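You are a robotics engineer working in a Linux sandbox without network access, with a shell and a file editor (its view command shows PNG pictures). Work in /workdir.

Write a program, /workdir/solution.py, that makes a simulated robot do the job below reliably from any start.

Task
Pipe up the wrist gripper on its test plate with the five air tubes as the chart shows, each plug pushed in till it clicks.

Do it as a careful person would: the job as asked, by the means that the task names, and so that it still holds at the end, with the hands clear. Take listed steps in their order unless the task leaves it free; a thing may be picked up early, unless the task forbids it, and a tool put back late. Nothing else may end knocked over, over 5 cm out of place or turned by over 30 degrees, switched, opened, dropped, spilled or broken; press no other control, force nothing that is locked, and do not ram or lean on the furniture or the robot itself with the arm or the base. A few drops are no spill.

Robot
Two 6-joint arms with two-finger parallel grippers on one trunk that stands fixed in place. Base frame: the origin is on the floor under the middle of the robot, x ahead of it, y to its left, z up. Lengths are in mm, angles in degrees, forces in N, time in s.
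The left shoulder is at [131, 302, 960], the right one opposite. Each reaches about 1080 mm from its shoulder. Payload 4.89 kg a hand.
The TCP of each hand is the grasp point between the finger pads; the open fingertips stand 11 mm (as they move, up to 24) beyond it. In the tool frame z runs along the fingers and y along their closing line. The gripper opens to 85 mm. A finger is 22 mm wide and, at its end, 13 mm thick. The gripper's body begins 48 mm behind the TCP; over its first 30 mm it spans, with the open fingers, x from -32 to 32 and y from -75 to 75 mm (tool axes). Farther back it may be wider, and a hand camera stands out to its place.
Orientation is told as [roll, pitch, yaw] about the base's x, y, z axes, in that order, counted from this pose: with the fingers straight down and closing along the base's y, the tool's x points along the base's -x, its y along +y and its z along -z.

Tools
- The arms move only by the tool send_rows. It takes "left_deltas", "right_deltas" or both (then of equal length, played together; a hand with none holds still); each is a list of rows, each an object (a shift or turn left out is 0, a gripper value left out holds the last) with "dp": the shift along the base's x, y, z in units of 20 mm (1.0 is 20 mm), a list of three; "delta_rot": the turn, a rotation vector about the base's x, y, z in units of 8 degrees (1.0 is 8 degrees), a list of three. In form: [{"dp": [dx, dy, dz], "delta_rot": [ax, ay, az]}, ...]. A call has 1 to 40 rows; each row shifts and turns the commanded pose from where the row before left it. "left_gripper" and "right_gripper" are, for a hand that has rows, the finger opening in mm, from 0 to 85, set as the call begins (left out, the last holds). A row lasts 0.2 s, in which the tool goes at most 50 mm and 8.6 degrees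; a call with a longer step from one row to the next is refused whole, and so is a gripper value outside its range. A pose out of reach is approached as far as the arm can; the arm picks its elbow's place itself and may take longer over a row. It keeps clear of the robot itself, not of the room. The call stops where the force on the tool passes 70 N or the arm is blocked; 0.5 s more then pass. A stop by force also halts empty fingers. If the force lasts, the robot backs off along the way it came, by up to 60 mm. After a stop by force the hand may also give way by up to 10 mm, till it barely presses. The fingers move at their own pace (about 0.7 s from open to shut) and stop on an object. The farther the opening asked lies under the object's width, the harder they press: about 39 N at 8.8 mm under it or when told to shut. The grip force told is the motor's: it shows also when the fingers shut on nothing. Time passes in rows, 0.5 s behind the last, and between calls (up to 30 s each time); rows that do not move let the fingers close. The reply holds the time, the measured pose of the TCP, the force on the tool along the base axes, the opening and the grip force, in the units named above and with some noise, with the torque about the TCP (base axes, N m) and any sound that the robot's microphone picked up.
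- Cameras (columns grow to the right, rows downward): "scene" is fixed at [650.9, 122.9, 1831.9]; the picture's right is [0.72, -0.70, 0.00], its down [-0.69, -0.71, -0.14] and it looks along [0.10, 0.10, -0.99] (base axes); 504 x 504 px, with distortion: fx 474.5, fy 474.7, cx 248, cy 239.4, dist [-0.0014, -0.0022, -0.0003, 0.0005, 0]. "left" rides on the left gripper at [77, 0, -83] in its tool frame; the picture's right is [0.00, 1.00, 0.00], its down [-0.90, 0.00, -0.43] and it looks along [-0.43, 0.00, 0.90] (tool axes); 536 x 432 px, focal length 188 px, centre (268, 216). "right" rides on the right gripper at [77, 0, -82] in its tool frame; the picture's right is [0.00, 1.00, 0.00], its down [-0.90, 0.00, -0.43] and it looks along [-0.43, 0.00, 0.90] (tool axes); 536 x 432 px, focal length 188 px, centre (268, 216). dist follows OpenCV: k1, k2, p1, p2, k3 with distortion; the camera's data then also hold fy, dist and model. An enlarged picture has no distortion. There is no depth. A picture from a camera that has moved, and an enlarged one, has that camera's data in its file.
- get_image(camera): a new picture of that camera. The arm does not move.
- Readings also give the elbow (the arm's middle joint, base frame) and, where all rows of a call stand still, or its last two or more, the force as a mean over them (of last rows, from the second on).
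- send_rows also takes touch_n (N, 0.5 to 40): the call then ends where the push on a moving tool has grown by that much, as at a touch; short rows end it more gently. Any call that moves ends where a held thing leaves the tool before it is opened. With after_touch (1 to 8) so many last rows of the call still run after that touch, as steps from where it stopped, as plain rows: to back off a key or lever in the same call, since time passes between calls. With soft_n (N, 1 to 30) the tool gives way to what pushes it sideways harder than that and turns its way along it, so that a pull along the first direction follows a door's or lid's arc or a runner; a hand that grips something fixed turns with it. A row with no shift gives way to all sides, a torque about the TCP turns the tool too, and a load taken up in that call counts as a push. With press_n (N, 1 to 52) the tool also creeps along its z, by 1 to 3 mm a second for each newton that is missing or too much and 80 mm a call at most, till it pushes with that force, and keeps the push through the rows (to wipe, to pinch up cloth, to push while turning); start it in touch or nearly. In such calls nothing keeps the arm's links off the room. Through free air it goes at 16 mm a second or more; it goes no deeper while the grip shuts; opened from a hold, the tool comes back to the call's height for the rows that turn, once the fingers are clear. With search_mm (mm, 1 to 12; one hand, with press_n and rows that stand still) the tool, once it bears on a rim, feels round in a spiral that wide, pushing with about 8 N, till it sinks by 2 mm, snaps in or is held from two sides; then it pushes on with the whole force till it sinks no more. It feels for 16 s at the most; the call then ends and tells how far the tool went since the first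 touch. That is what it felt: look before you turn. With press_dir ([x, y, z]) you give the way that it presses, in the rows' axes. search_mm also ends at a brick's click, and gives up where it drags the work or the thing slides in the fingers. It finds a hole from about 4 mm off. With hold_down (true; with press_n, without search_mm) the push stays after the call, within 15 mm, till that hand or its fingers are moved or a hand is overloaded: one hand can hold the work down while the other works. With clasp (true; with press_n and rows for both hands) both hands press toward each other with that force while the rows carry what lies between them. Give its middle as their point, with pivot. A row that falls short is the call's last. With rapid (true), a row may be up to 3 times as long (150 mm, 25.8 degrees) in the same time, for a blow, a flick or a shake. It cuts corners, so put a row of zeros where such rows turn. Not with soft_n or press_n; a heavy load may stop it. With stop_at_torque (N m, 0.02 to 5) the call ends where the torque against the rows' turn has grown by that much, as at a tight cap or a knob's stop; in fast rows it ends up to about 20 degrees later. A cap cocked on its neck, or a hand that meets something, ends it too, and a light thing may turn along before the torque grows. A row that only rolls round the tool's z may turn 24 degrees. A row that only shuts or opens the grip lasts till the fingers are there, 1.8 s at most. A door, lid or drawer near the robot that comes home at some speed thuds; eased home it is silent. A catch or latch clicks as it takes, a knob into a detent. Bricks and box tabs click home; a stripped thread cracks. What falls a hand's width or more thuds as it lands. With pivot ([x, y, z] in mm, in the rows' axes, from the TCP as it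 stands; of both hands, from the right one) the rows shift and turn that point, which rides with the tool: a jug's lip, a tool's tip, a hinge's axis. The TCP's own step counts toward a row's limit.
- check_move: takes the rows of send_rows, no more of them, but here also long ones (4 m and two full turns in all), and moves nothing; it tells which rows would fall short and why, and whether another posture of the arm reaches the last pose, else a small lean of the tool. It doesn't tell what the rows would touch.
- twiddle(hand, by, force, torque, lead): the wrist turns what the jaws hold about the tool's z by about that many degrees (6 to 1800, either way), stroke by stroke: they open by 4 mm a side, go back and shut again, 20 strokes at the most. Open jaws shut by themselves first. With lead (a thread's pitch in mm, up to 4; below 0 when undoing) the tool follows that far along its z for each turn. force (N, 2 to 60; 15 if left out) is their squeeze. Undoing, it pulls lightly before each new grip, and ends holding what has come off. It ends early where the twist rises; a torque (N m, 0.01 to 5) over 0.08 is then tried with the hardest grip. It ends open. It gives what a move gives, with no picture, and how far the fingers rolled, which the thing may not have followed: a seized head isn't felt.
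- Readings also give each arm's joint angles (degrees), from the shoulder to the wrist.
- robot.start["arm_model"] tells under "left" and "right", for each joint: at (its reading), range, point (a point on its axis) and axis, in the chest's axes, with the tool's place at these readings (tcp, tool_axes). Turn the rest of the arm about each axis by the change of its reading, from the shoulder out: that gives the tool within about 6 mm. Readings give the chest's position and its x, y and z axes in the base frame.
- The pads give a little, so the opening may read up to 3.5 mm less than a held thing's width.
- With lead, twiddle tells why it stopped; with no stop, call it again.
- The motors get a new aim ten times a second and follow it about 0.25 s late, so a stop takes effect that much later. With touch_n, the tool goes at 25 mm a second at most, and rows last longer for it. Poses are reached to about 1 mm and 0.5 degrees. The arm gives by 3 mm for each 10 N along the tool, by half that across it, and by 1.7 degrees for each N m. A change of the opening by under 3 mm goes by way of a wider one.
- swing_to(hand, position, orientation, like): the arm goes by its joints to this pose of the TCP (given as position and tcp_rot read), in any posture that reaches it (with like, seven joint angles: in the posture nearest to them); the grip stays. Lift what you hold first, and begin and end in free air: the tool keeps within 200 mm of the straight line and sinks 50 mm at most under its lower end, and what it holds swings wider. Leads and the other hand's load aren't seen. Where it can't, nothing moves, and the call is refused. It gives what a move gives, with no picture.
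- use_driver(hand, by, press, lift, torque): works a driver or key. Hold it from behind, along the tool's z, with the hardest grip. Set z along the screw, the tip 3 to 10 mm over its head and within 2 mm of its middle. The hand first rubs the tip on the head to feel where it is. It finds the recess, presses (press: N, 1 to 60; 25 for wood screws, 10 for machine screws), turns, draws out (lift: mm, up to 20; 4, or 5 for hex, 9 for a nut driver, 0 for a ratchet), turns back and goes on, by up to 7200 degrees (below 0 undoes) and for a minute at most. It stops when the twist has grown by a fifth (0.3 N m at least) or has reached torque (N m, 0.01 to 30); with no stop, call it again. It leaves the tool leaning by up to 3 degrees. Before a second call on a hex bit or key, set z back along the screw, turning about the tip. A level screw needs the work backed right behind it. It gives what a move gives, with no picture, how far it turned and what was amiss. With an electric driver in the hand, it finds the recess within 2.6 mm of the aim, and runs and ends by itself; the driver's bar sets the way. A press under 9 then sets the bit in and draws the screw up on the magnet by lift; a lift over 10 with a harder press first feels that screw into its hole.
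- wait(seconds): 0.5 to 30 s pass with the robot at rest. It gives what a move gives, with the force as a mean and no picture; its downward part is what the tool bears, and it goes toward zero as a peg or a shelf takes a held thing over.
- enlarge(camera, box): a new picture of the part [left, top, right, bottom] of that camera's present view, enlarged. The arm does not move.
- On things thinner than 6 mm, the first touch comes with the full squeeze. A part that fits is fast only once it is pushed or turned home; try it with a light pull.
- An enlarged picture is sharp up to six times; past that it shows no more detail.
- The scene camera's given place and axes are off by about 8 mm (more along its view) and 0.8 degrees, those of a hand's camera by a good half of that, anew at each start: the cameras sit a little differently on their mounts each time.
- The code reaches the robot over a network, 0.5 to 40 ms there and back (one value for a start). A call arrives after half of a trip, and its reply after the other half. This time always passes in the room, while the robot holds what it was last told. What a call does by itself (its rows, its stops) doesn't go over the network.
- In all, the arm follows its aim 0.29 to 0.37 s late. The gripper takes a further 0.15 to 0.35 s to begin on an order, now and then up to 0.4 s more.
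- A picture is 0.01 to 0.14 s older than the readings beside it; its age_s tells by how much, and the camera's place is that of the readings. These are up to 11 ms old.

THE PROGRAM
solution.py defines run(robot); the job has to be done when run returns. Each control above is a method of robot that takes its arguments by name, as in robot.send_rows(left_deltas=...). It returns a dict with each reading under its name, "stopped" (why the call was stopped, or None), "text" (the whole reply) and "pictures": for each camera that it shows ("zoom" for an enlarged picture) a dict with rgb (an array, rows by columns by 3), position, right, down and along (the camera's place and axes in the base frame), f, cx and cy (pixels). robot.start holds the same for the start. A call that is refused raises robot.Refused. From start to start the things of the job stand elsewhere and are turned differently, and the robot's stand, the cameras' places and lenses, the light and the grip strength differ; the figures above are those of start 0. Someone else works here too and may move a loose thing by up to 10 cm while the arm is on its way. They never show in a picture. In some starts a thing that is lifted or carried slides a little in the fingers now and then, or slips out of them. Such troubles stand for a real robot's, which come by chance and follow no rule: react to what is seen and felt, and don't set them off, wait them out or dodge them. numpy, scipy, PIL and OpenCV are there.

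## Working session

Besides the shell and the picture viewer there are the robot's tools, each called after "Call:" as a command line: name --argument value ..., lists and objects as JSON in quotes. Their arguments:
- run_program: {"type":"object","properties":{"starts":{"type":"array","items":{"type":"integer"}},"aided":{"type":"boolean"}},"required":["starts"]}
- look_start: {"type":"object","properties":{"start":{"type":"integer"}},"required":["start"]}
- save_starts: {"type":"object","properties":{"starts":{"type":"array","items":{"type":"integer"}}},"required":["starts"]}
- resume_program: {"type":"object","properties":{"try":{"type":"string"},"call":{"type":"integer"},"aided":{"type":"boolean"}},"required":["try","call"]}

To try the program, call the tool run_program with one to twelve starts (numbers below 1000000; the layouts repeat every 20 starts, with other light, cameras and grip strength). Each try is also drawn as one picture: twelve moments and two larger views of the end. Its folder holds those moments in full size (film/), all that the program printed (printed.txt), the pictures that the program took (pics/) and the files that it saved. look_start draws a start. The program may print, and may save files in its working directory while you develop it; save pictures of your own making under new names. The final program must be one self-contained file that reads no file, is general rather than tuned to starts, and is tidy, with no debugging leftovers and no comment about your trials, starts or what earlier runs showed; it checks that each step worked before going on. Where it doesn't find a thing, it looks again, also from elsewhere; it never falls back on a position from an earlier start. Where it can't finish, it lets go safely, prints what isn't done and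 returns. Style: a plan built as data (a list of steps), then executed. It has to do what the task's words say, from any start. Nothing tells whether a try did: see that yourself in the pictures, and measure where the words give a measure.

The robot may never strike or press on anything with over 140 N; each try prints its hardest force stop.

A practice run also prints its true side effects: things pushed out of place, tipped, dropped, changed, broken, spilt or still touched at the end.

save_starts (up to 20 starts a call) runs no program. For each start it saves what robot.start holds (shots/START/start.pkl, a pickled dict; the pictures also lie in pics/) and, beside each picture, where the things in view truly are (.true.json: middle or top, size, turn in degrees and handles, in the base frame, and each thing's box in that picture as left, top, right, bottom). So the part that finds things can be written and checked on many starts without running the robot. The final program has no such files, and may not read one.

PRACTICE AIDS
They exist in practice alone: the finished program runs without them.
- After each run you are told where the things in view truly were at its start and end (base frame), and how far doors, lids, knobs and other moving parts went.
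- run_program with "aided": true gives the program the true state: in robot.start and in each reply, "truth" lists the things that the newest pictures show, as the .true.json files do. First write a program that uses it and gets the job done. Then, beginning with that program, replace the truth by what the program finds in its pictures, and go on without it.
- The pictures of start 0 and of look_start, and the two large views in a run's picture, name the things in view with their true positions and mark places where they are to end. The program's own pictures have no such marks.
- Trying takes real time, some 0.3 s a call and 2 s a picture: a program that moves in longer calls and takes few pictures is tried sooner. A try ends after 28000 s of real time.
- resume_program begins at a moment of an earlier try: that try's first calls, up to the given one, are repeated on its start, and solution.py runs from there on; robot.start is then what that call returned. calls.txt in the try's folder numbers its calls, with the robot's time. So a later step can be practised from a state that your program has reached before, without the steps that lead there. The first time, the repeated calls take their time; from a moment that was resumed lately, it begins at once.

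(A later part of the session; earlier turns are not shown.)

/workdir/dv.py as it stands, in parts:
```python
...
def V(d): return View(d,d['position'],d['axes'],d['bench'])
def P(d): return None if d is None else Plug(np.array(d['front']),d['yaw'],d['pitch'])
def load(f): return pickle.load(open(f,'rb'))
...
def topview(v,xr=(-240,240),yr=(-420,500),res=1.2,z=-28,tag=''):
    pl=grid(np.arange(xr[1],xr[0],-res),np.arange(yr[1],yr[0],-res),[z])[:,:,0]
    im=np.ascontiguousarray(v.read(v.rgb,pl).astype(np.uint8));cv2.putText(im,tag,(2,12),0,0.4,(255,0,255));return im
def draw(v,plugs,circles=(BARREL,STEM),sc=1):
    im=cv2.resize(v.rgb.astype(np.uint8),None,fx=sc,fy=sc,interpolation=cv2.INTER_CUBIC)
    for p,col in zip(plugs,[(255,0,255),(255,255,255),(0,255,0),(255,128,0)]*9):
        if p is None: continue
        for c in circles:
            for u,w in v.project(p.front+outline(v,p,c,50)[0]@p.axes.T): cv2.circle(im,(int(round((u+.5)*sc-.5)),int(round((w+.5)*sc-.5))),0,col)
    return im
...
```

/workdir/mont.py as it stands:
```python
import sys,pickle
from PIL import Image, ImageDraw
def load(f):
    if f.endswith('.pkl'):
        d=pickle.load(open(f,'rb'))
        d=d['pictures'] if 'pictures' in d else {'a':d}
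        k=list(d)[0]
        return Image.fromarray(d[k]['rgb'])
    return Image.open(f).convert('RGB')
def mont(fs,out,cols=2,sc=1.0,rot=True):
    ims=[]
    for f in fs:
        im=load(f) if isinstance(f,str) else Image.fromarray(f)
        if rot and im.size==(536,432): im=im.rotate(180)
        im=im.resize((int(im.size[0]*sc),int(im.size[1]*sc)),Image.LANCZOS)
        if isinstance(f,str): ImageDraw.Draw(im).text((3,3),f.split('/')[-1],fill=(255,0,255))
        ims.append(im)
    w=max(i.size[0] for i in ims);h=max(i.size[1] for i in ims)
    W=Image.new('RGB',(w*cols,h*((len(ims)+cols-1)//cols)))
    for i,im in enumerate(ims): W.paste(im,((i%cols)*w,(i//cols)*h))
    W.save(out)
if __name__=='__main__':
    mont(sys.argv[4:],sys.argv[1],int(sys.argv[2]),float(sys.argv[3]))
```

Call:
run_program --starts '[20,23]' --aided true

```text
start 20: the program ran to its end; ended at 816 s after 592 calls; force stops 0; side effects: none; picture: runs/012_start20/film.png
truly, at the start (base frame, mm): blue air tube middle [732.0, 520.0, 743.0]; blue tube plug middle [818.0, 548.0, 747.0], turned -84.0 degrees; blue tube plug middle [822.0, 510.0, 747.0], turned -84.0 degrees; red air tube middle [864.0, 475.0, 743.0]; red tube plug middle [988.0, 495.0, 747.0], turned -90.0 degrees; red tube plug middle [988.0, 457.0, 747.0], turned -90.0 degrees; yellow air tube middle [725.0, 432.0, 743.0]; yellow tube plug middle [847.0, 403.0, 747.0], turned -112.0 degrees; yellow tube plug middle [833.0, 367.0, 747.0], turned -112.0 degrees; green air tube middle [860.0, -14.0, 745.0]; green tube plug middle [981.0, 19.0, 747.0], turned -87.0 degrees; green tube plug middle [995.0, -24.0, 747.0], turned -87.0 degrees; black air tube middle [878.0, -56.0, 744.0]; black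 tube plug middle [1011.0, -96.0, 747.0], turned -114.0 degrees; black tube plug middle [986.0, -130.0, 747.0], turned -109.0 degrees; star knob middle [745.0, -380.0, 887.0], turned -90.0 degrees
truly, at the end (base frame, mm): blue air tube middle [809.0, 249.0, 816.0]; blue tube plug middle [892.0, 286.0, 839.0], turned -91.0 degrees; blue tube plug middle [892.0, 228.0, 840.0], turned -90.0 degrees; red air tube middle [751.0, 202.0, 776.0]; red tube plug middle [892.0, 190.0, 839.0], turned -90.0 degrees; red tube plug middle [808.0, 134.0, 773.0], turned -90.0 degrees; yellow air tube middle [756.0, 171.0, 775.0]; yellow tube plug middle [892.0, 152.0, 839.0], turned -90.0 degrees; yellow tube plug middle [808.0, 92.0, 773.0], turned -91.0 degrees; green air tube middle [703.0, 139.0, 750.0]; green tube plug middle [792.0, 22.0, 747.0], turned -144.0 degrees; green tube plug middle [808.0, 226.0, 773.0], turned -90.0 degrees; black air tube middle [720.0, 44.0, 745.0]; black tube plug middle [832.0, -52.0, 747.0], turned -136.0 degrees; black tube plug middle [765.0, -74.0, 747.0], turned -143.0 degrees; filter canister middle [745.0, -380.0, 827.0], turned -90.0 degrees
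[207s n21] black to LEFT OPEN: no black plug could be taken
[228s n31] black to LEFT OPEN: no black plug could be taken
[248s n41] black to LEFT OPEN: no black plug could be taken
[313s n55] black to D: no black plug could be taken
[334s n65] black to D: no black plug could be taken
[354s n75] black to D: no black plug could be taken
[382s n79] Taking the green tube: the fingers met something on the way down.
[400s n81] Taking the green tube: the fingers met something on the way down.
[419s n83] Taking the green tube: the fingers met something on the way down.
[437s n85] Taking the green tube: the fingers met something on the way down.
[453s n90] green to C: no green plug could be taken
[462s n92] Taking the green tube: the tube is no longer there.
[482s n94] Taking the green tube: the fingers met something on the way down.
[500s n96] Taking the green tube: the fingers met something on the way down.
[519s n98] Taking the green tube: the fingers met something on the way down.
[537s n104] green to C: no green plug could be taken
[546s n106] Taking the green tube: the tube is no longer there.
[567s n108] Taking the green tube: the fingers met something on the way down.
[585s n110] Taking the green tube: the fingers met something on the way down.
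[603s n112] Taking the green tube: the fingers met something on the way down.
[623s n118] green to C: no green plug could be taken
[806s n132] {'RIGHT OPEN': np.float64(0.6520327321661984), 'RIGHT GRIP': np.float64(0.3415944115478781), 'LEFT GRIP': np.float64(1.2857559177722622)}
[812s n133] {'B': np.float64(0.715247334793645), 'A': np.float64(0.20176272938587658), 'P': np.float64(-0.7005866188933965), 'AIR': np.float64(-0.7471128545001022)}
clicked 7 real 969 cpu 134

start 23: the program ran to its end; ended at 1071 s after 739 calls; force stops 0; side effects: none; picture: runs/012_start23/film.png
truly, at the start (base frame, mm): blue air tube middle [882.0, 495.0, 743.0]; blue tube plug middle [969.0, 469.0, 747.0], turned -118.0 degrees; blue tube plug middle [951.0, 436.0, 747.0], turned -118.0 degrees; red air tube middle [844.0, 409.0, 743.0]; red tube plug middle [959.0, 389.0, 747.0], turned -92.0 degrees; red tube plug middle [958.0, 351.0, 747.0], turned -92.0 degrees; yellow air tube middle [708.0, 354.0, 743.0]; yellow tube plug middle [828.0, 393.0, 747.0], turned -80.0 degrees; yellow tube plug middle [834.0, 356.0, 747.0], turned -80.0 degrees; green air tube middle [682.0, -86.0, 743.0]; green tube plug middle [783.0, -4.0, 747.0], turned -59.0 degrees; green tube plug middle [803.0, -37.0, 747.0], turned -59.0 degrees; black air tube middle [806.0, -192.0, 743.0]; black tube plug middle [910.0, -114.0, 747.0], turned -62.0 degrees; black tube plug middle [928.0, -147.0, 747.0], turned -62.0 degrees; star knob middle [745.0, -380.0, 887.0], turned -90.0 degrees
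truly, at the end (base frame, mm): blue air tube middle [810.0, 267.0, 786.0]; blue tube plug middle [889.0, 339.0, 748.0], turned -56.0 degrees; blue tube plug middle [892.0, 228.0, 840.0], turned -90.0 degrees; red air tube middle [755.0, 203.0, 781.0]; red tube plug middle [808.0, 134.0, 773.0], turned -90.0 degrees; red tube plug middle [892.0, 190.0, 840.0], turned -90.0 degrees; yellow air tube middle [684.0, 176.0, 746.0]; yellow tube plug middle [751.0, 324.0, 747.0], turned -29.0 degrees; yellow tube plug middle [807.0, 92.0, 773.0], turned -91.0 degrees; green air tube middle [745.0, 128.0, 776.0]; green tube plug middle [808.0, 226.0, 773.0], turned -90.0 degrees; green tube plug middle [892.0, 114.0, 840.0], turned -90.0 degrees; black air tube middle [743.0, 131.0, 777.0]; black tube plug middle [808.0, 268.0, 773.0], turned -90.0 degrees; black tube plug middle [892.0, 76.0, 840.0], turned -90.0 degrees; star knob middle [745.0, -380.0, 887.0], turned -90.0 degrees
[74s n4] Taking the yellow tube: the fingers met something on the way down.
[460s n36] Taking the yellow tube: the fingers met something on the way down.
[480s n38] Taking the yellow tube: the fingers met something on the way down.
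[498s n40] Taking the yellow tube: the fingers met something on the way down.
[517s n42] Taking the yellow tube: the fingers met something on the way down.
[535s n44] Taking the yellow tube: the fingers met something on the way down.
[553s n46] Taking the yellow tube: the fingers met something on the way down.
[579s n51] yellow to B: no yellow plug could be taken
[617s n57] Taking the yellow tube: the fingers met something on the way down.
[640s n59] Taking the yellow tube: the fingers met something on the way down.
[659s n61] Taking the yellow tube: the fingers met something on the way down.
[693s n65] Taking the yellow tube: the fingers met something on the way down.
[711s n67] Taking the yellow tube: the fingers met something on the way down.
[730s n69] Taking the yellow tube: the fingers met something on the way down.
[737s n70] yellow to B: no yellow plug could be taken
[787s n78] Taking the yellow tube: the fingers met something on the way down.
[807s n80] Taking the yellow tube: the fingers met something on the way down.
[829s n82] Taking the yellow tube: the fingers met something on the way down.
[848s n84] Taking the yellow tube: the fingers met something on the way down.
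[867s n86] Taking the yellow tube: the fingers met something on the way down.
[888s n88] Taking the yellow tube: the fingers met something on the way down.
[895s n89] yellow to B: no yellow plug could be taken
[1006s n106] blue to AIR: no blue plug could be taken
[1029s n116] blue to AIR: no blue plug could be taken
[1051s n126] blue to AIR: no blue plug could be taken
[1061s n127] {'RIGHT OPEN': np.float64(0.1825555711023572), 'RIGHT GRIP': np.float64(-0.34095823995119307), 'LEFT OPEN': np.float64(-0.8886191080299413), 'LEFT GRIP': np.float64(-0.40681312055974067)}
[1066s n128] {'D': np.float64(-0.9014369938340536), 'C': np.float64(0.1462374552829715), 'A': np.float64(0.000983288300645313), 'P': np.float64(-0.7472179681436586)}
clicked 8 real 1282 cpu 118
```

```bash
cd /workdir; grep -v "over\|drag \|dragged False\|entered" runs/012_start20/log.txt | head -48 | cut -c1-175; grep -n "dragged T" runs/012_start2*/log.txt | head -20
```

```text
rig [815.9 179.8 772.8] [ 0.   0.  -0.2] mounts [ 3.7 -0.4  1.1 -0.1 -0.2 -0.1] [-0.8  2.5  1.6 -0.2  0.  -0.1] [185.9 195.7 199.5] [185.9 201.  206.5] t 49.2
yellow RIGHT OPEN t 49.2 call 31
   2 close (23.7,184.9,-25.4) y-22 p0.2 | true (24.0,184.2,-25.8) y-22 p0.0 crowd 0.000
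      take left lean 0 at [  9.3 190.8  -8. ] err [ 0.3  1.  -0.2] w 14.1
   3 held (15.7,-0.0,-17.3) y0 p0.2 | est (14.9,0.3,-17.0) y-0 p-1.4 0.86 | true (16.2,0.5,-17.7) y0 p0.2 w 14.1
      pushed [-15.  -88.4  17.2] [-19.8   0.1   6.1] True
red RIGHT GRIP t 89.5 call 59
   6 close (179.4,277.8,-26.1) y1 p-0.2 | true (179.3,277.7,-25.8) y0 p0.0 crowd 0.020
      take left lean 8 at [161.3 277.6  -7.3] err [-3.1  0.6  0.1] w 14.0
   7 held (18.4,-0.0,-21.5) y0 p-7.9 | est (18.2,0.3,-21.4) y-0 p-8.4 0.87 | true (17.6,0.5,-21.4) y0 p-7.7 w 14.0
      pushed [-20.5 -46.6  18.5] [-19.7   2.5   2.7] True
black LEFT OPEN t 134.8 call 90
   9 tube [  46.  -260.5  -31. ] 155 (array([  46.4, -259.6,  -31. ]), np.float64(155.0))
      take right lean 0 at [  46.4 -259.6   -8.9] err [-0.7 -2.5  0.7] w 3.1
      dragged True [  -5.8 -271.4  -31. ]
   11 close None | true (4.0,-310.6,-25.8) y-28 p0.0 
   13 close None | true (78.4,-253.1,-25.8) y-18 p0.0 
!! black to LEFT OPEN: no black plug could be taken
black LEFT OPEN t 206.6 call 142
!! black to LEFT OPEN: no black plug could be taken
black LEFT OPEN t 227.6 call 162
!! black to LEFT OPEN: no black plug could be taken
green LEFT GRIP t 247.5 call 182
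   44 close (58.2,-204.8,-25.9) y-4 p0.3 | true (57.6,-205.2,-25.8) y-4 p0.0 crowd 0.000
      take left lean 8 at [  40.  -203.5   -7.3] err [-0.1 -0.   0.2] w 13.6
   45 held (15.5,-0.0,-21.1) y0 p-7.6 | est (15.3,0.3,-21.3) y-0 p-8.3 0.83 | true (14.9,0.5,-20.7) y0 p-7.6 w 13.6
      pushed [-17.2  45.6  18.9] [-23.3   1.7   2.4] True
black D t 292.2 call 213
!! black to D: no black plug could be taken
black D t 312.7 call 234
!! black to D: no black plug could be taken
black D t 333.5 call 254
!! black to D: no black plug could be taken
green C t 353.6 call 274
   77 close (-19.2,-165.0,-25.9) y-53 p0.2 | true (-19.7,-164.3,-25.8) y-53 p0.0 crowd 0.097
   79 tube [-74.4 -96.1 -31. ] 130 (array([-73.6, -95.4, -31. ]), np.float64(126.0))
      STOP 380.5 call 291 stopped in row 4 (left hand): the force on the tool changed by as much as was asked; the commanded pose now li
      take left lean 7 at [-75.3 -93.1  -8.2] err [0.9 0.3 3.6] w 16.1
!! Taking the green tube: the fingers met something on the way down.
   81 tube [-81.5 -86.4 -31. ] 130 (array([-80.3, -85.4, -31. ]), np.float64(130.0))
      STOP 398.8 call 304 stopped in row 4 (left hand): the force on the tool changed by as much as was asked; the commanded pose now li
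      take left lean 0 at [-80.3 -85.4  -8.9] err [ 1.  -1.   4.3] w 15.4
!! Taking the green tube: the fingers met something on the way down.
   83 tube [-103.6  -63.1  -31. ] 135 (array([-102.9,  -62.4,  -31. ]), np.float64(139.0))
      take left lean 0 at [-102.9  -62.4   -8.9] err [ 0.2 -0.2  4. ] w 15.9
!! Taking the green tube: the fingers met something on the way down.
   85 tube [-91.7 -73.9 -31. ] 135 (array([-91. , -73.1, -31. ]), np.float64(135.0))
      STOP 435.4 call 330 stopped in row 4 (left hand): the force on the tool changed by as much as was asked; the commanded pose now li
runs/012_start20/log.txt:22:      dragged True [  -5.8 -271.4  -31. ]
runs/012_start23/log.txt:14:      dragged True [-20.2 199.7 -31. ]
runs/012_start23/log.txt:37:      dragged True [   4.7 -297.6  -31. ]
runs/012_start23/log.txt:61:      dragged True [ -80.9 -118.5  -31. ]
```

```bash
cd /workdir; cat > top2.py <<'E'
from dv import *
ims=[]
for a in sys.argv[1:]:
    r,ns=a.split(':')
    for n in ns.split(','):
        f=glob.glob(f'runs/{r.replace("/","*start")}/{int(n):03d}_*.pkl')[0];d=load(f);tag=f[5:-4]+' '+d['colour']
        if 'over' in f:
            v=V(d['view']);y=v.position[1];im=topview(v,yr=(y-320,y+320),xr=(-240,230),res=1.6,tag=tag)
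            for p in d.get('ests',[]):
                p=P(p);cv2.circle(im,(int((y+320-p.front[1])/1.6),int((230-p.front[0])/1.6)),3,(255,0,255))
            ims.append(im)
        else:
            for v in (d.get('views') or [d['view']])[-2:]:
                im=cv2.resize(np.ascontiguousarray(draw(V(v),[P(d.get('est'))])[::-1,::-1]),(400,322),interpolation=cv2.INTER_AREA);cv2.putText(im,tag,(2,12),0,0.4,(255,0,255));ims.append(im)
mont(ims,'v/a.png',4,1,rot=False)
E
python3 top2.py 012/20:10,12,14,78,79 012/23:4,36,106,35
```

```text
(no output)
```

View /workdir/v/a.png

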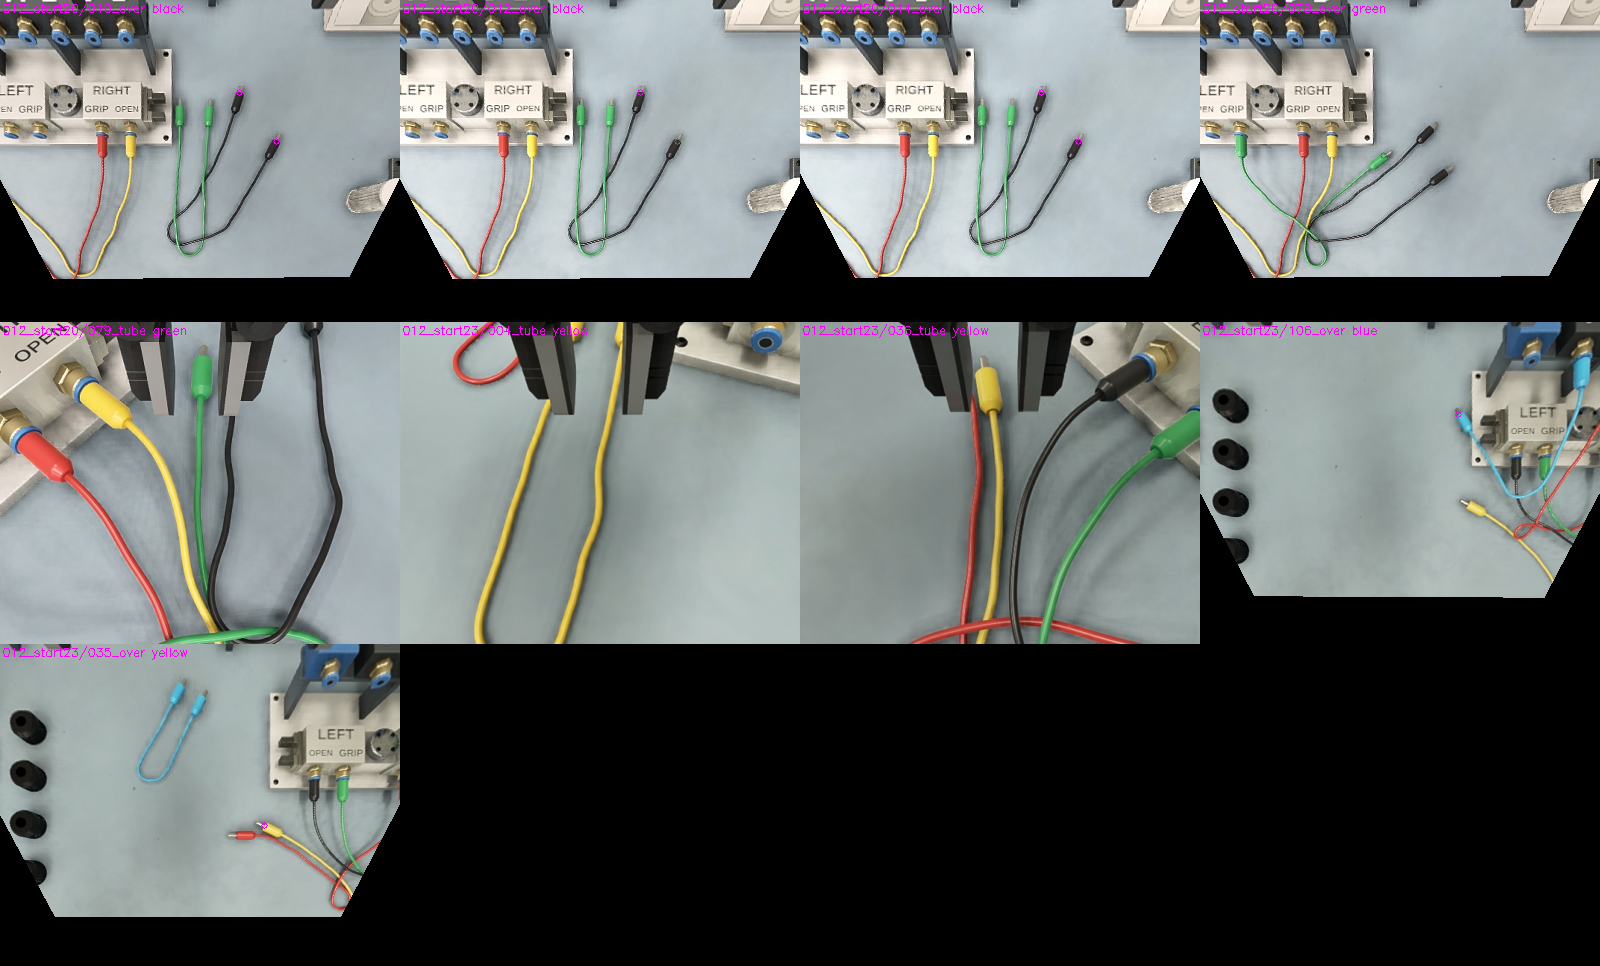

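```bash
cd /workdir && ls && wc -l src/*.py && cat src/a_head.py src/b_arm.py
```

```text
core.py
dev1.py
dv.py
lay.py
lib0.py
lib1.py
mk.sh
mont.py
pics
runs
shots
solution.py
src
start0
t1.py
t2.py
t3.py
t4.py
t5.py
t6.py
t7.py
t8.py
t9.py
top.py
top2.py
u1.py
u2.py
u3.py
u4.py
u5.py
u6.py
u7.py
u8.py
u9.py
v
  170 src/a_head.py
  142 src/b_arm.py
  119 src/c_rig.py
  166 src/d_plug.py
  413 src/e_job.py
 1010 total
"""Pipes up the wrist gripper on its test plate with five air tubes.

Lengths are in mm, angles in degrees, forces in N. All planning is done in the rig's frame, which is
measured at the outset: its origin lies between the mouths of the gripper's ports, x points into the
ports, y to the left and z up.
"""
from dataclasses import dataclass

import cv2
import numpy as np
from scipy.optimize import least_squares
from scipy.spatial.transform import Rotation

# The piping chart as a list of steps. The gripper's low ports come first, because the tubes from the
# manifold arch over them.
PLAN = [
    ('yellow', 'RIGHT OPEN'), ('red', 'RIGHT GRIP'), ('black', 'LEFT OPEN'), ('green', 'LEFT GRIP'),
    ('black', 'D'), ('green', 'C'), ('yellow', 'B'), ('red', 'A'), ('blue', 'P'), ('blue', 'AIR'),
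]

# The rig's build: the mouths of its ports, and its solid parts as boxes (lowest and highest corner).
PORTS = {name: np.array(place, float) for name, place in {
    'LEFT OPEN': (0, 88, 0), 'LEFT GRIP': (0, 46, 0), 'RIGHT GRIP': (0, -46, 0), 'RIGHT OPEN': (0, -88, 0),
    'AIR': (84, 106, 67), 'P': (84, 48, 67), 'A': (84, 10, 67), 'B': (84, -28, 67), 'C': (84, -66, 67),
    'D': (84, -104, 67)}.items()}
BENCH = -33.0
BENCH_HEIGHT = 750.0  # a usual bench's, only to aim the first look
RIG = {
    'plate': ((-2, -145, BENCH), (148, 145, -25)),
    'left ports': ((0, 34, -25), (18, 100, 12)),
    'right ports': ((0, -100, -25), (18, -34, 12)),
    'gripper': ((18, -113, -25), (69, 113, 17)),
    'jaws': ((22, -135, -25), (65, 135, 12)),
    'flange': ((23, -20, -25), (64, 20, 25)),
    'manifold ports': ((84, -116, -25), (102, 118, 79)),
    'manifold': ((102, -123, -25), (143, 127, 83)),
    'valves': ((143, -100, -25), (170, 10, 83)),
}
# The hands keep to the clear part of the bench around the rig; the charts and other fixtures stand beyond it.
BEYOND = [((229, -700, BENCH), (400, 260, 330)), ((170, -700, BENCH), (400, -375, 330)),
          ((-220, -700, BENCH), (400, -415, 130)), ((-220, 490, BENCH), (400, 700, 130))]
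WORK_AREA = ((-185, -330, BENCH - 5), (150, 440, 0))
HANDY_AREA = ((-130, -300, BENCH - 5), (120, 420, 0))
CLEAR_HEIGHT = 135.0

# A plug as circles (place along its axis from the barrel's front, radius).
BARREL = ((0, 6.5), (-0.5, 7), (-25, 7), (-29.7, 4))
STEM = ((0, 3), (13.5, 3), (14, 2.5))
RADIUS, STEM_LENGTH, TUBE_RADIUS = 7.0, 14.0, 2.0
HOLD = -15.5  # where the pads' middle takes the barrel
COLOURS = sorted({colour for colour, _ in PLAN})
# Hues against the bench's own colour, as log(red / green) + j log(blue / green).
HUES = {'blue': -0.63 + 0.13j, 'red': 0.98 - 0.1j, 'yellow': 0.15 - 0.8j, 'green': -0.63 - 0.49j, 'steel': 0.1 - 0.1j}

DOWN = np.diag([-1.0, 1.0, -1.0])
X, Y, Z = np.eye(3)


class Trouble(Exception):
    """A step did not work out."""


def turn(*vector):
    return Rotation.from_rotvec(np.radians(vector)).as_matrix()


def turn_vector(matrix):
    return np.degrees(Rotation.from_matrix(matrix).as_rotvec())


def attitude(yaw=0.0, tilt=0.0, roll=0.0):
    """Tool axes with the fingers pointing down, leaning forward by tilt and heading along yaw."""
    return turn(0, 0, yaw) @ turn(0, -tilt, 0) @ turn(roll, 0, 0) @ DOWN


def unit(vector):
    return vector / np.linalg.norm(vector, axis=-1, keepdims=True)


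def grid(*axes):
    return np.stack(np.meshgrid(*axes, indexing='ij'), -1).astype(float)


def sample(image, uv):
    """Interpolates an image at pixel positions; what lies outside of it reads as its border."""
    uv = np.asarray(uv, np.float32)
    count = uv.size // 2
    rows = np.resize(uv, (count // 1024 + 1, 1024, 2))
    values = cv2.remap(image, rows, None, cv2.INTER_LINEAR, borderMode=cv2.BORDER_REPLICATE)
    return values.reshape((-1,) + image.shape[2:])[:count].reshape(uv.shape[:-1] + image.shape[2:])


def ramp(value, low, high):
    return np.clip((value - low) / (high - low), 0, 1)


def within(points, boxes, margin=0.0):
    """Which points lie in any of the boxes."""
    inside = np.zeros(points.shape[:-1], bool)
    for low, high in boxes:
        inside |= ((points > np.subtract(low, margin)) & (points < np.add(high, margin))).all(-1)
    return inside


class Frame:
    """The rig's frame within the robot's base frame."""

    def __init__(self):
        self.origin, self.axes = np.zeros(3), np.eye(3)

    def shift(self, offset, yaw):
        self.origin, self.axes = self.origin + self.axes @ offset, self.axes @ turn(0, 0, yaw)

    def from_base(self, position, axes):
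        return self.axes.T @ (position - self.origin), self.axes.T @ axes

    def to_base(self, position, axes):
        return self.origin + self.axes @ position, self.axes @ axes


class View:
    """A picture and the camera that took it (axes: right, down, along)."""

    def __init__(self, picture, position, axes, bench_colour=None):
        self.rgb, self.bench_colour = picture['rgb'].astype(np.float32), bench_colour
        self.f, self.centre = picture['f'], np.array([picture['cx'], picture['cy']])
        self.position, self.axes, self.maps = position, axes, {}

    def project(self, points):
        local = (np.asarray(points) - self.position) @ self.axes
        return self.centre + self.f * local[..., :2] / np.maximum(local[..., 2:], 1.0)

    def onto(self, point, height):
        """Where the line of sight through a point meets a level plane."""
        ray = point - self.position
        return self.position + ray * (height - self.position[2]) / ray[2]

    def shows(self, uv):
        return ((uv >= 0) & (uv <= np.array(self.rgb.shape[1::-1]) - 1)).all(-1)

    def read(self, image, points):
        """The values of an image of this view at points in space, zero where they are out of sight."""
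        uv = self.project(points)
        return (sample(image, uv).T * self.shows(uv).T).T

    def likeness(self, colour):
        """How much each pixel looks like a tube of this colour, or like a plug's steel stem, from 0 to 1."""
        if colour not in self.maps:
            red, green, blue = np.log((cv2.GaussianBlur(self.rgb, (0, 0), 0.6) + 8) / (self.bench_colour + 8)).T
            hue, light = red - green + 1j * (blue - green), np.max([red, green, blue], 0)
            if colour == 'black':
                like = ramp(light, -0.5, -0.95) * ramp(np.abs(hue), 0.45, 0.3)
            elif colour == 'steel':
                like = ramp(light, -1.0, -0.6) * ramp(np.abs(hue - HUES[colour]), 0.3, 0.15)
            else:
                hue = hue / HUES[colour]
                like = ramp(hue.real, 0.25, 0.65) * ramp(np.abs(np.angle(hue, deg=True)), 26, 16)
            self.maps[colour] = np.ascontiguousarray(like.T, np.float32)
        return self.maps[colour]

    def hidden(self, points, boxes, margin):
        """Which points lie in or behind any of the boxes."""
        rays = points - self.position + 1e-9
        behind = np.zeros(points.shape[:-1], bool)
        for low, high in boxes:
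            near, far = ((np.add(side, pad) - self.position) / rays for side, pad in ((low, -margin), (high, margin)))
            behind |= np.minimum(near, far).max(-1) < np.minimum(np.maximum(near, far).min(-1), 1)
        return behind


class Chain:
    """An arm's kinematics, to tell which poses it reaches."""

    def __init__(self, model, chest):
        joints = [i for i, axis in enumerate(model['axis']) if any(axis)]
        self.rest, self.limits, self.axes, points = (
            np.array(model[key], float)[joints] for key in ('at', 'range', 'axis', 'point'))
        self.points, self.tcp, self.tool = points + chest, model['tcp'] + chest, np.array(model['tool_axes']).T
        self.limits[2, 0] = 15  # the elbow stays bent

    def forward(self, angles):
        axes, shift, points, directions = np.eye(3), np.zeros(3), [], []
        turns = Rotation.from_rotvec(self.axes * np.radians(angles - self.rest)[:, None]).as_matrix()
        for joint, point, axis in zip(turns, self.points, self.axes):
            points.append(axes @ point + shift)
            directions.append(axes @ axis)
            shift, axes = shift + axes @ (point - joint @ point), axes @ joint
        return axes @ self.tcp + shift, axes @ self.tool, np.array(points), np.array(directions)

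    def reaches(self, position, axes):
        angles = self.rest
        for _ in range(30):
            tcp, tool, points, directions = self.forward(angles)
            error = np.r_[position - tcp, 300 * np.radians(turn_vector(axes @ tool.T))]
            if np.linalg.norm(error) < 1:
                return True
            jacobian = np.r_[np.cross(directions, tcp - points).T, 300 * directions.T]
            step = np.degrees(jacobian.T @ np.linalg.solve(jacobian @ jacobian.T + 100 * np.eye(6), error))
            angles = np.clip(angles + step * min(1, 20 / np.abs(step).max()), *self.limits.T)
        return False


class Arm:
    """One arm with its gripper and camera, commanded in the rig's frame."""

    CAMERA_PLACE = np.array([77.0, 0.0, -82.5])
    CAMERA_AXES = turn(0, -25.5, 0) @ turn(0, 0, 90)

    def __init__(self, robot, name, frame):
        self.robot, self.name, self.frame, self.reply = robot, name, frame, robot.start
        self.chest = np.array(robot.start['chest position'], float)
        self.chain = Chain(robot.start['arm_model'][name], self.chest)
        self.lens = robot.start['pictures'][name]
        self.mount = np.zeros(6)  # how the camera sits off its nominal place: a shift and a turn
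        self.commanded = self.measured
        self.bench_colour = None

    @property
    def measured(self):
        angles = self.reply[self.name + '_tcp_rot']
        return (np.array(self.reply[self.name + '_position'], float),
                Rotation.from_euler('xyz', angles, degrees=True).as_matrix() @ DOWN)

    @property
    def pose(self):
        return self.frame.from_base(*self.measured)

    @property
    def aim(self):
        return self.frame.from_base(*self.commanded)

    @property
    def width(self):
        return self.reply[self.name + '_gripper_width']

    @property
    def force(self):
        return self.frame.axes.T @ self.reply[self.name + '_ft_force']

    @property
    def heard_click(self):
        return any('heard' in line and ('snap' in line or 'click' in line) for line in self.reply['text'].splitlines())

    def reaches(self, position, axes):
        return self.chain.reaches(*self.frame.to_base(position, axes))

    def move(self, position, axes=None, step=45.0, rest=0, grip=None, **options):
        """Goes straight to a pose, by step mm a row, and tells whether the move ran to its end."""
        goal = self.frame.to_base(np.asarray(position, float), self.aim[1] if axes is None else axes)
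        shift, twist = goal[0] - self.commanded[0], turn_vector(goal[1] @ self.commanded[1].T)
        count = int(max(np.linalg.norm(shift) / step, np.linalg.norm(twist) / 8)) + 1
        rows = [{'dp': list(shift / count / 20), 'delta_rot': list(twist / count / 8)}] * count + [{}] * rest
        if grip is not None:
            options[self.name + '_gripper'] = grip
        self.commanded = goal
        for first in range(0, len(rows), 40):
            self.reply = self.robot.send_rows(**{self.name + '_deltas': rows[first:first + 40]}, **options)
            if self.reply['stopped']:
                break
        lag = np.linalg.norm(self.measured[0] - goal[0]) - 0.4 * np.linalg.norm(self.force)
        if self.reply['stopped'] or lag > 6 or 'search_mm' in options:
            self.commanded = self.measured
            return False
        return True

    def nudge(self, offset, **options):
        return self.move(self.aim[0] + offset, **options)

    def settle_at(self, position, tolerance=0.4):
        """Corrects the small error that a move leaves."""
        for _ in range(4):
            error = position - self.pose[0]
            if np.abs(error[1:]).max() < tolerance:
                return
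            self.nudge(error, rest=1)
        if np.linalg.norm(position - self.pose[0]) > 2:
            raise Trouble(f'the {self.name} hand did not get to its place')

    def grip(self, opening):
        self.nudge(np.zeros(3), grip=opening, rest=4)
        return self.width

    def camera(self, position, axes, mount=None):
        mount = self.mount if mount is None else mount
        return position + axes @ (self.CAMERA_PLACE + mount[:3]), axes @ turn(*mount[3:]) @ self.CAMERA_AXES

    def look(self, target, zoom):
        """An enlarged picture around a point."""
        size = np.array(self.lens['rgb'].shape[1::-1])
        middle = View(self.lens, *self.camera(*self.pose)).project(target)
        corner = np.clip(middle - size / zoom / 2, 0, size - size / zoom)
        box = [round(float(value)) for value in (*corner, *(corner + size / zoom))]
        picture = self.robot.enlarge(camera=self.name, box=box)['pictures']['zoom']
        view = View(picture, *self.camera(*self.pose), self.bench_colour)
        view.hand = self.measured
        return view

    def travel(self, position, axes, **options):
        """Goes to a pose by way of a height that is clear of the rig and its tubes."""
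        here = self.aim[0]
        if np.linalg.norm((position - here)[:2]) > 1 and min(here[2], position[2]) < CLEAR_HEIGHT:
            if here[2] < CLEAR_HEIGHT:
                self.move([*here[:2], CLEAR_HEIGHT])
            if position[2] < CLEAR_HEIGHT:
                self.move([*position[:2], CLEAR_HEIGHT], axes)
        return self.move(position, axes, **options)

    def park(self):
        side = 1 if self.name == 'left' else -1
        self.travel(*self.frame.from_base(self.chest + (480, 440 * side, 100), DOWN))
```

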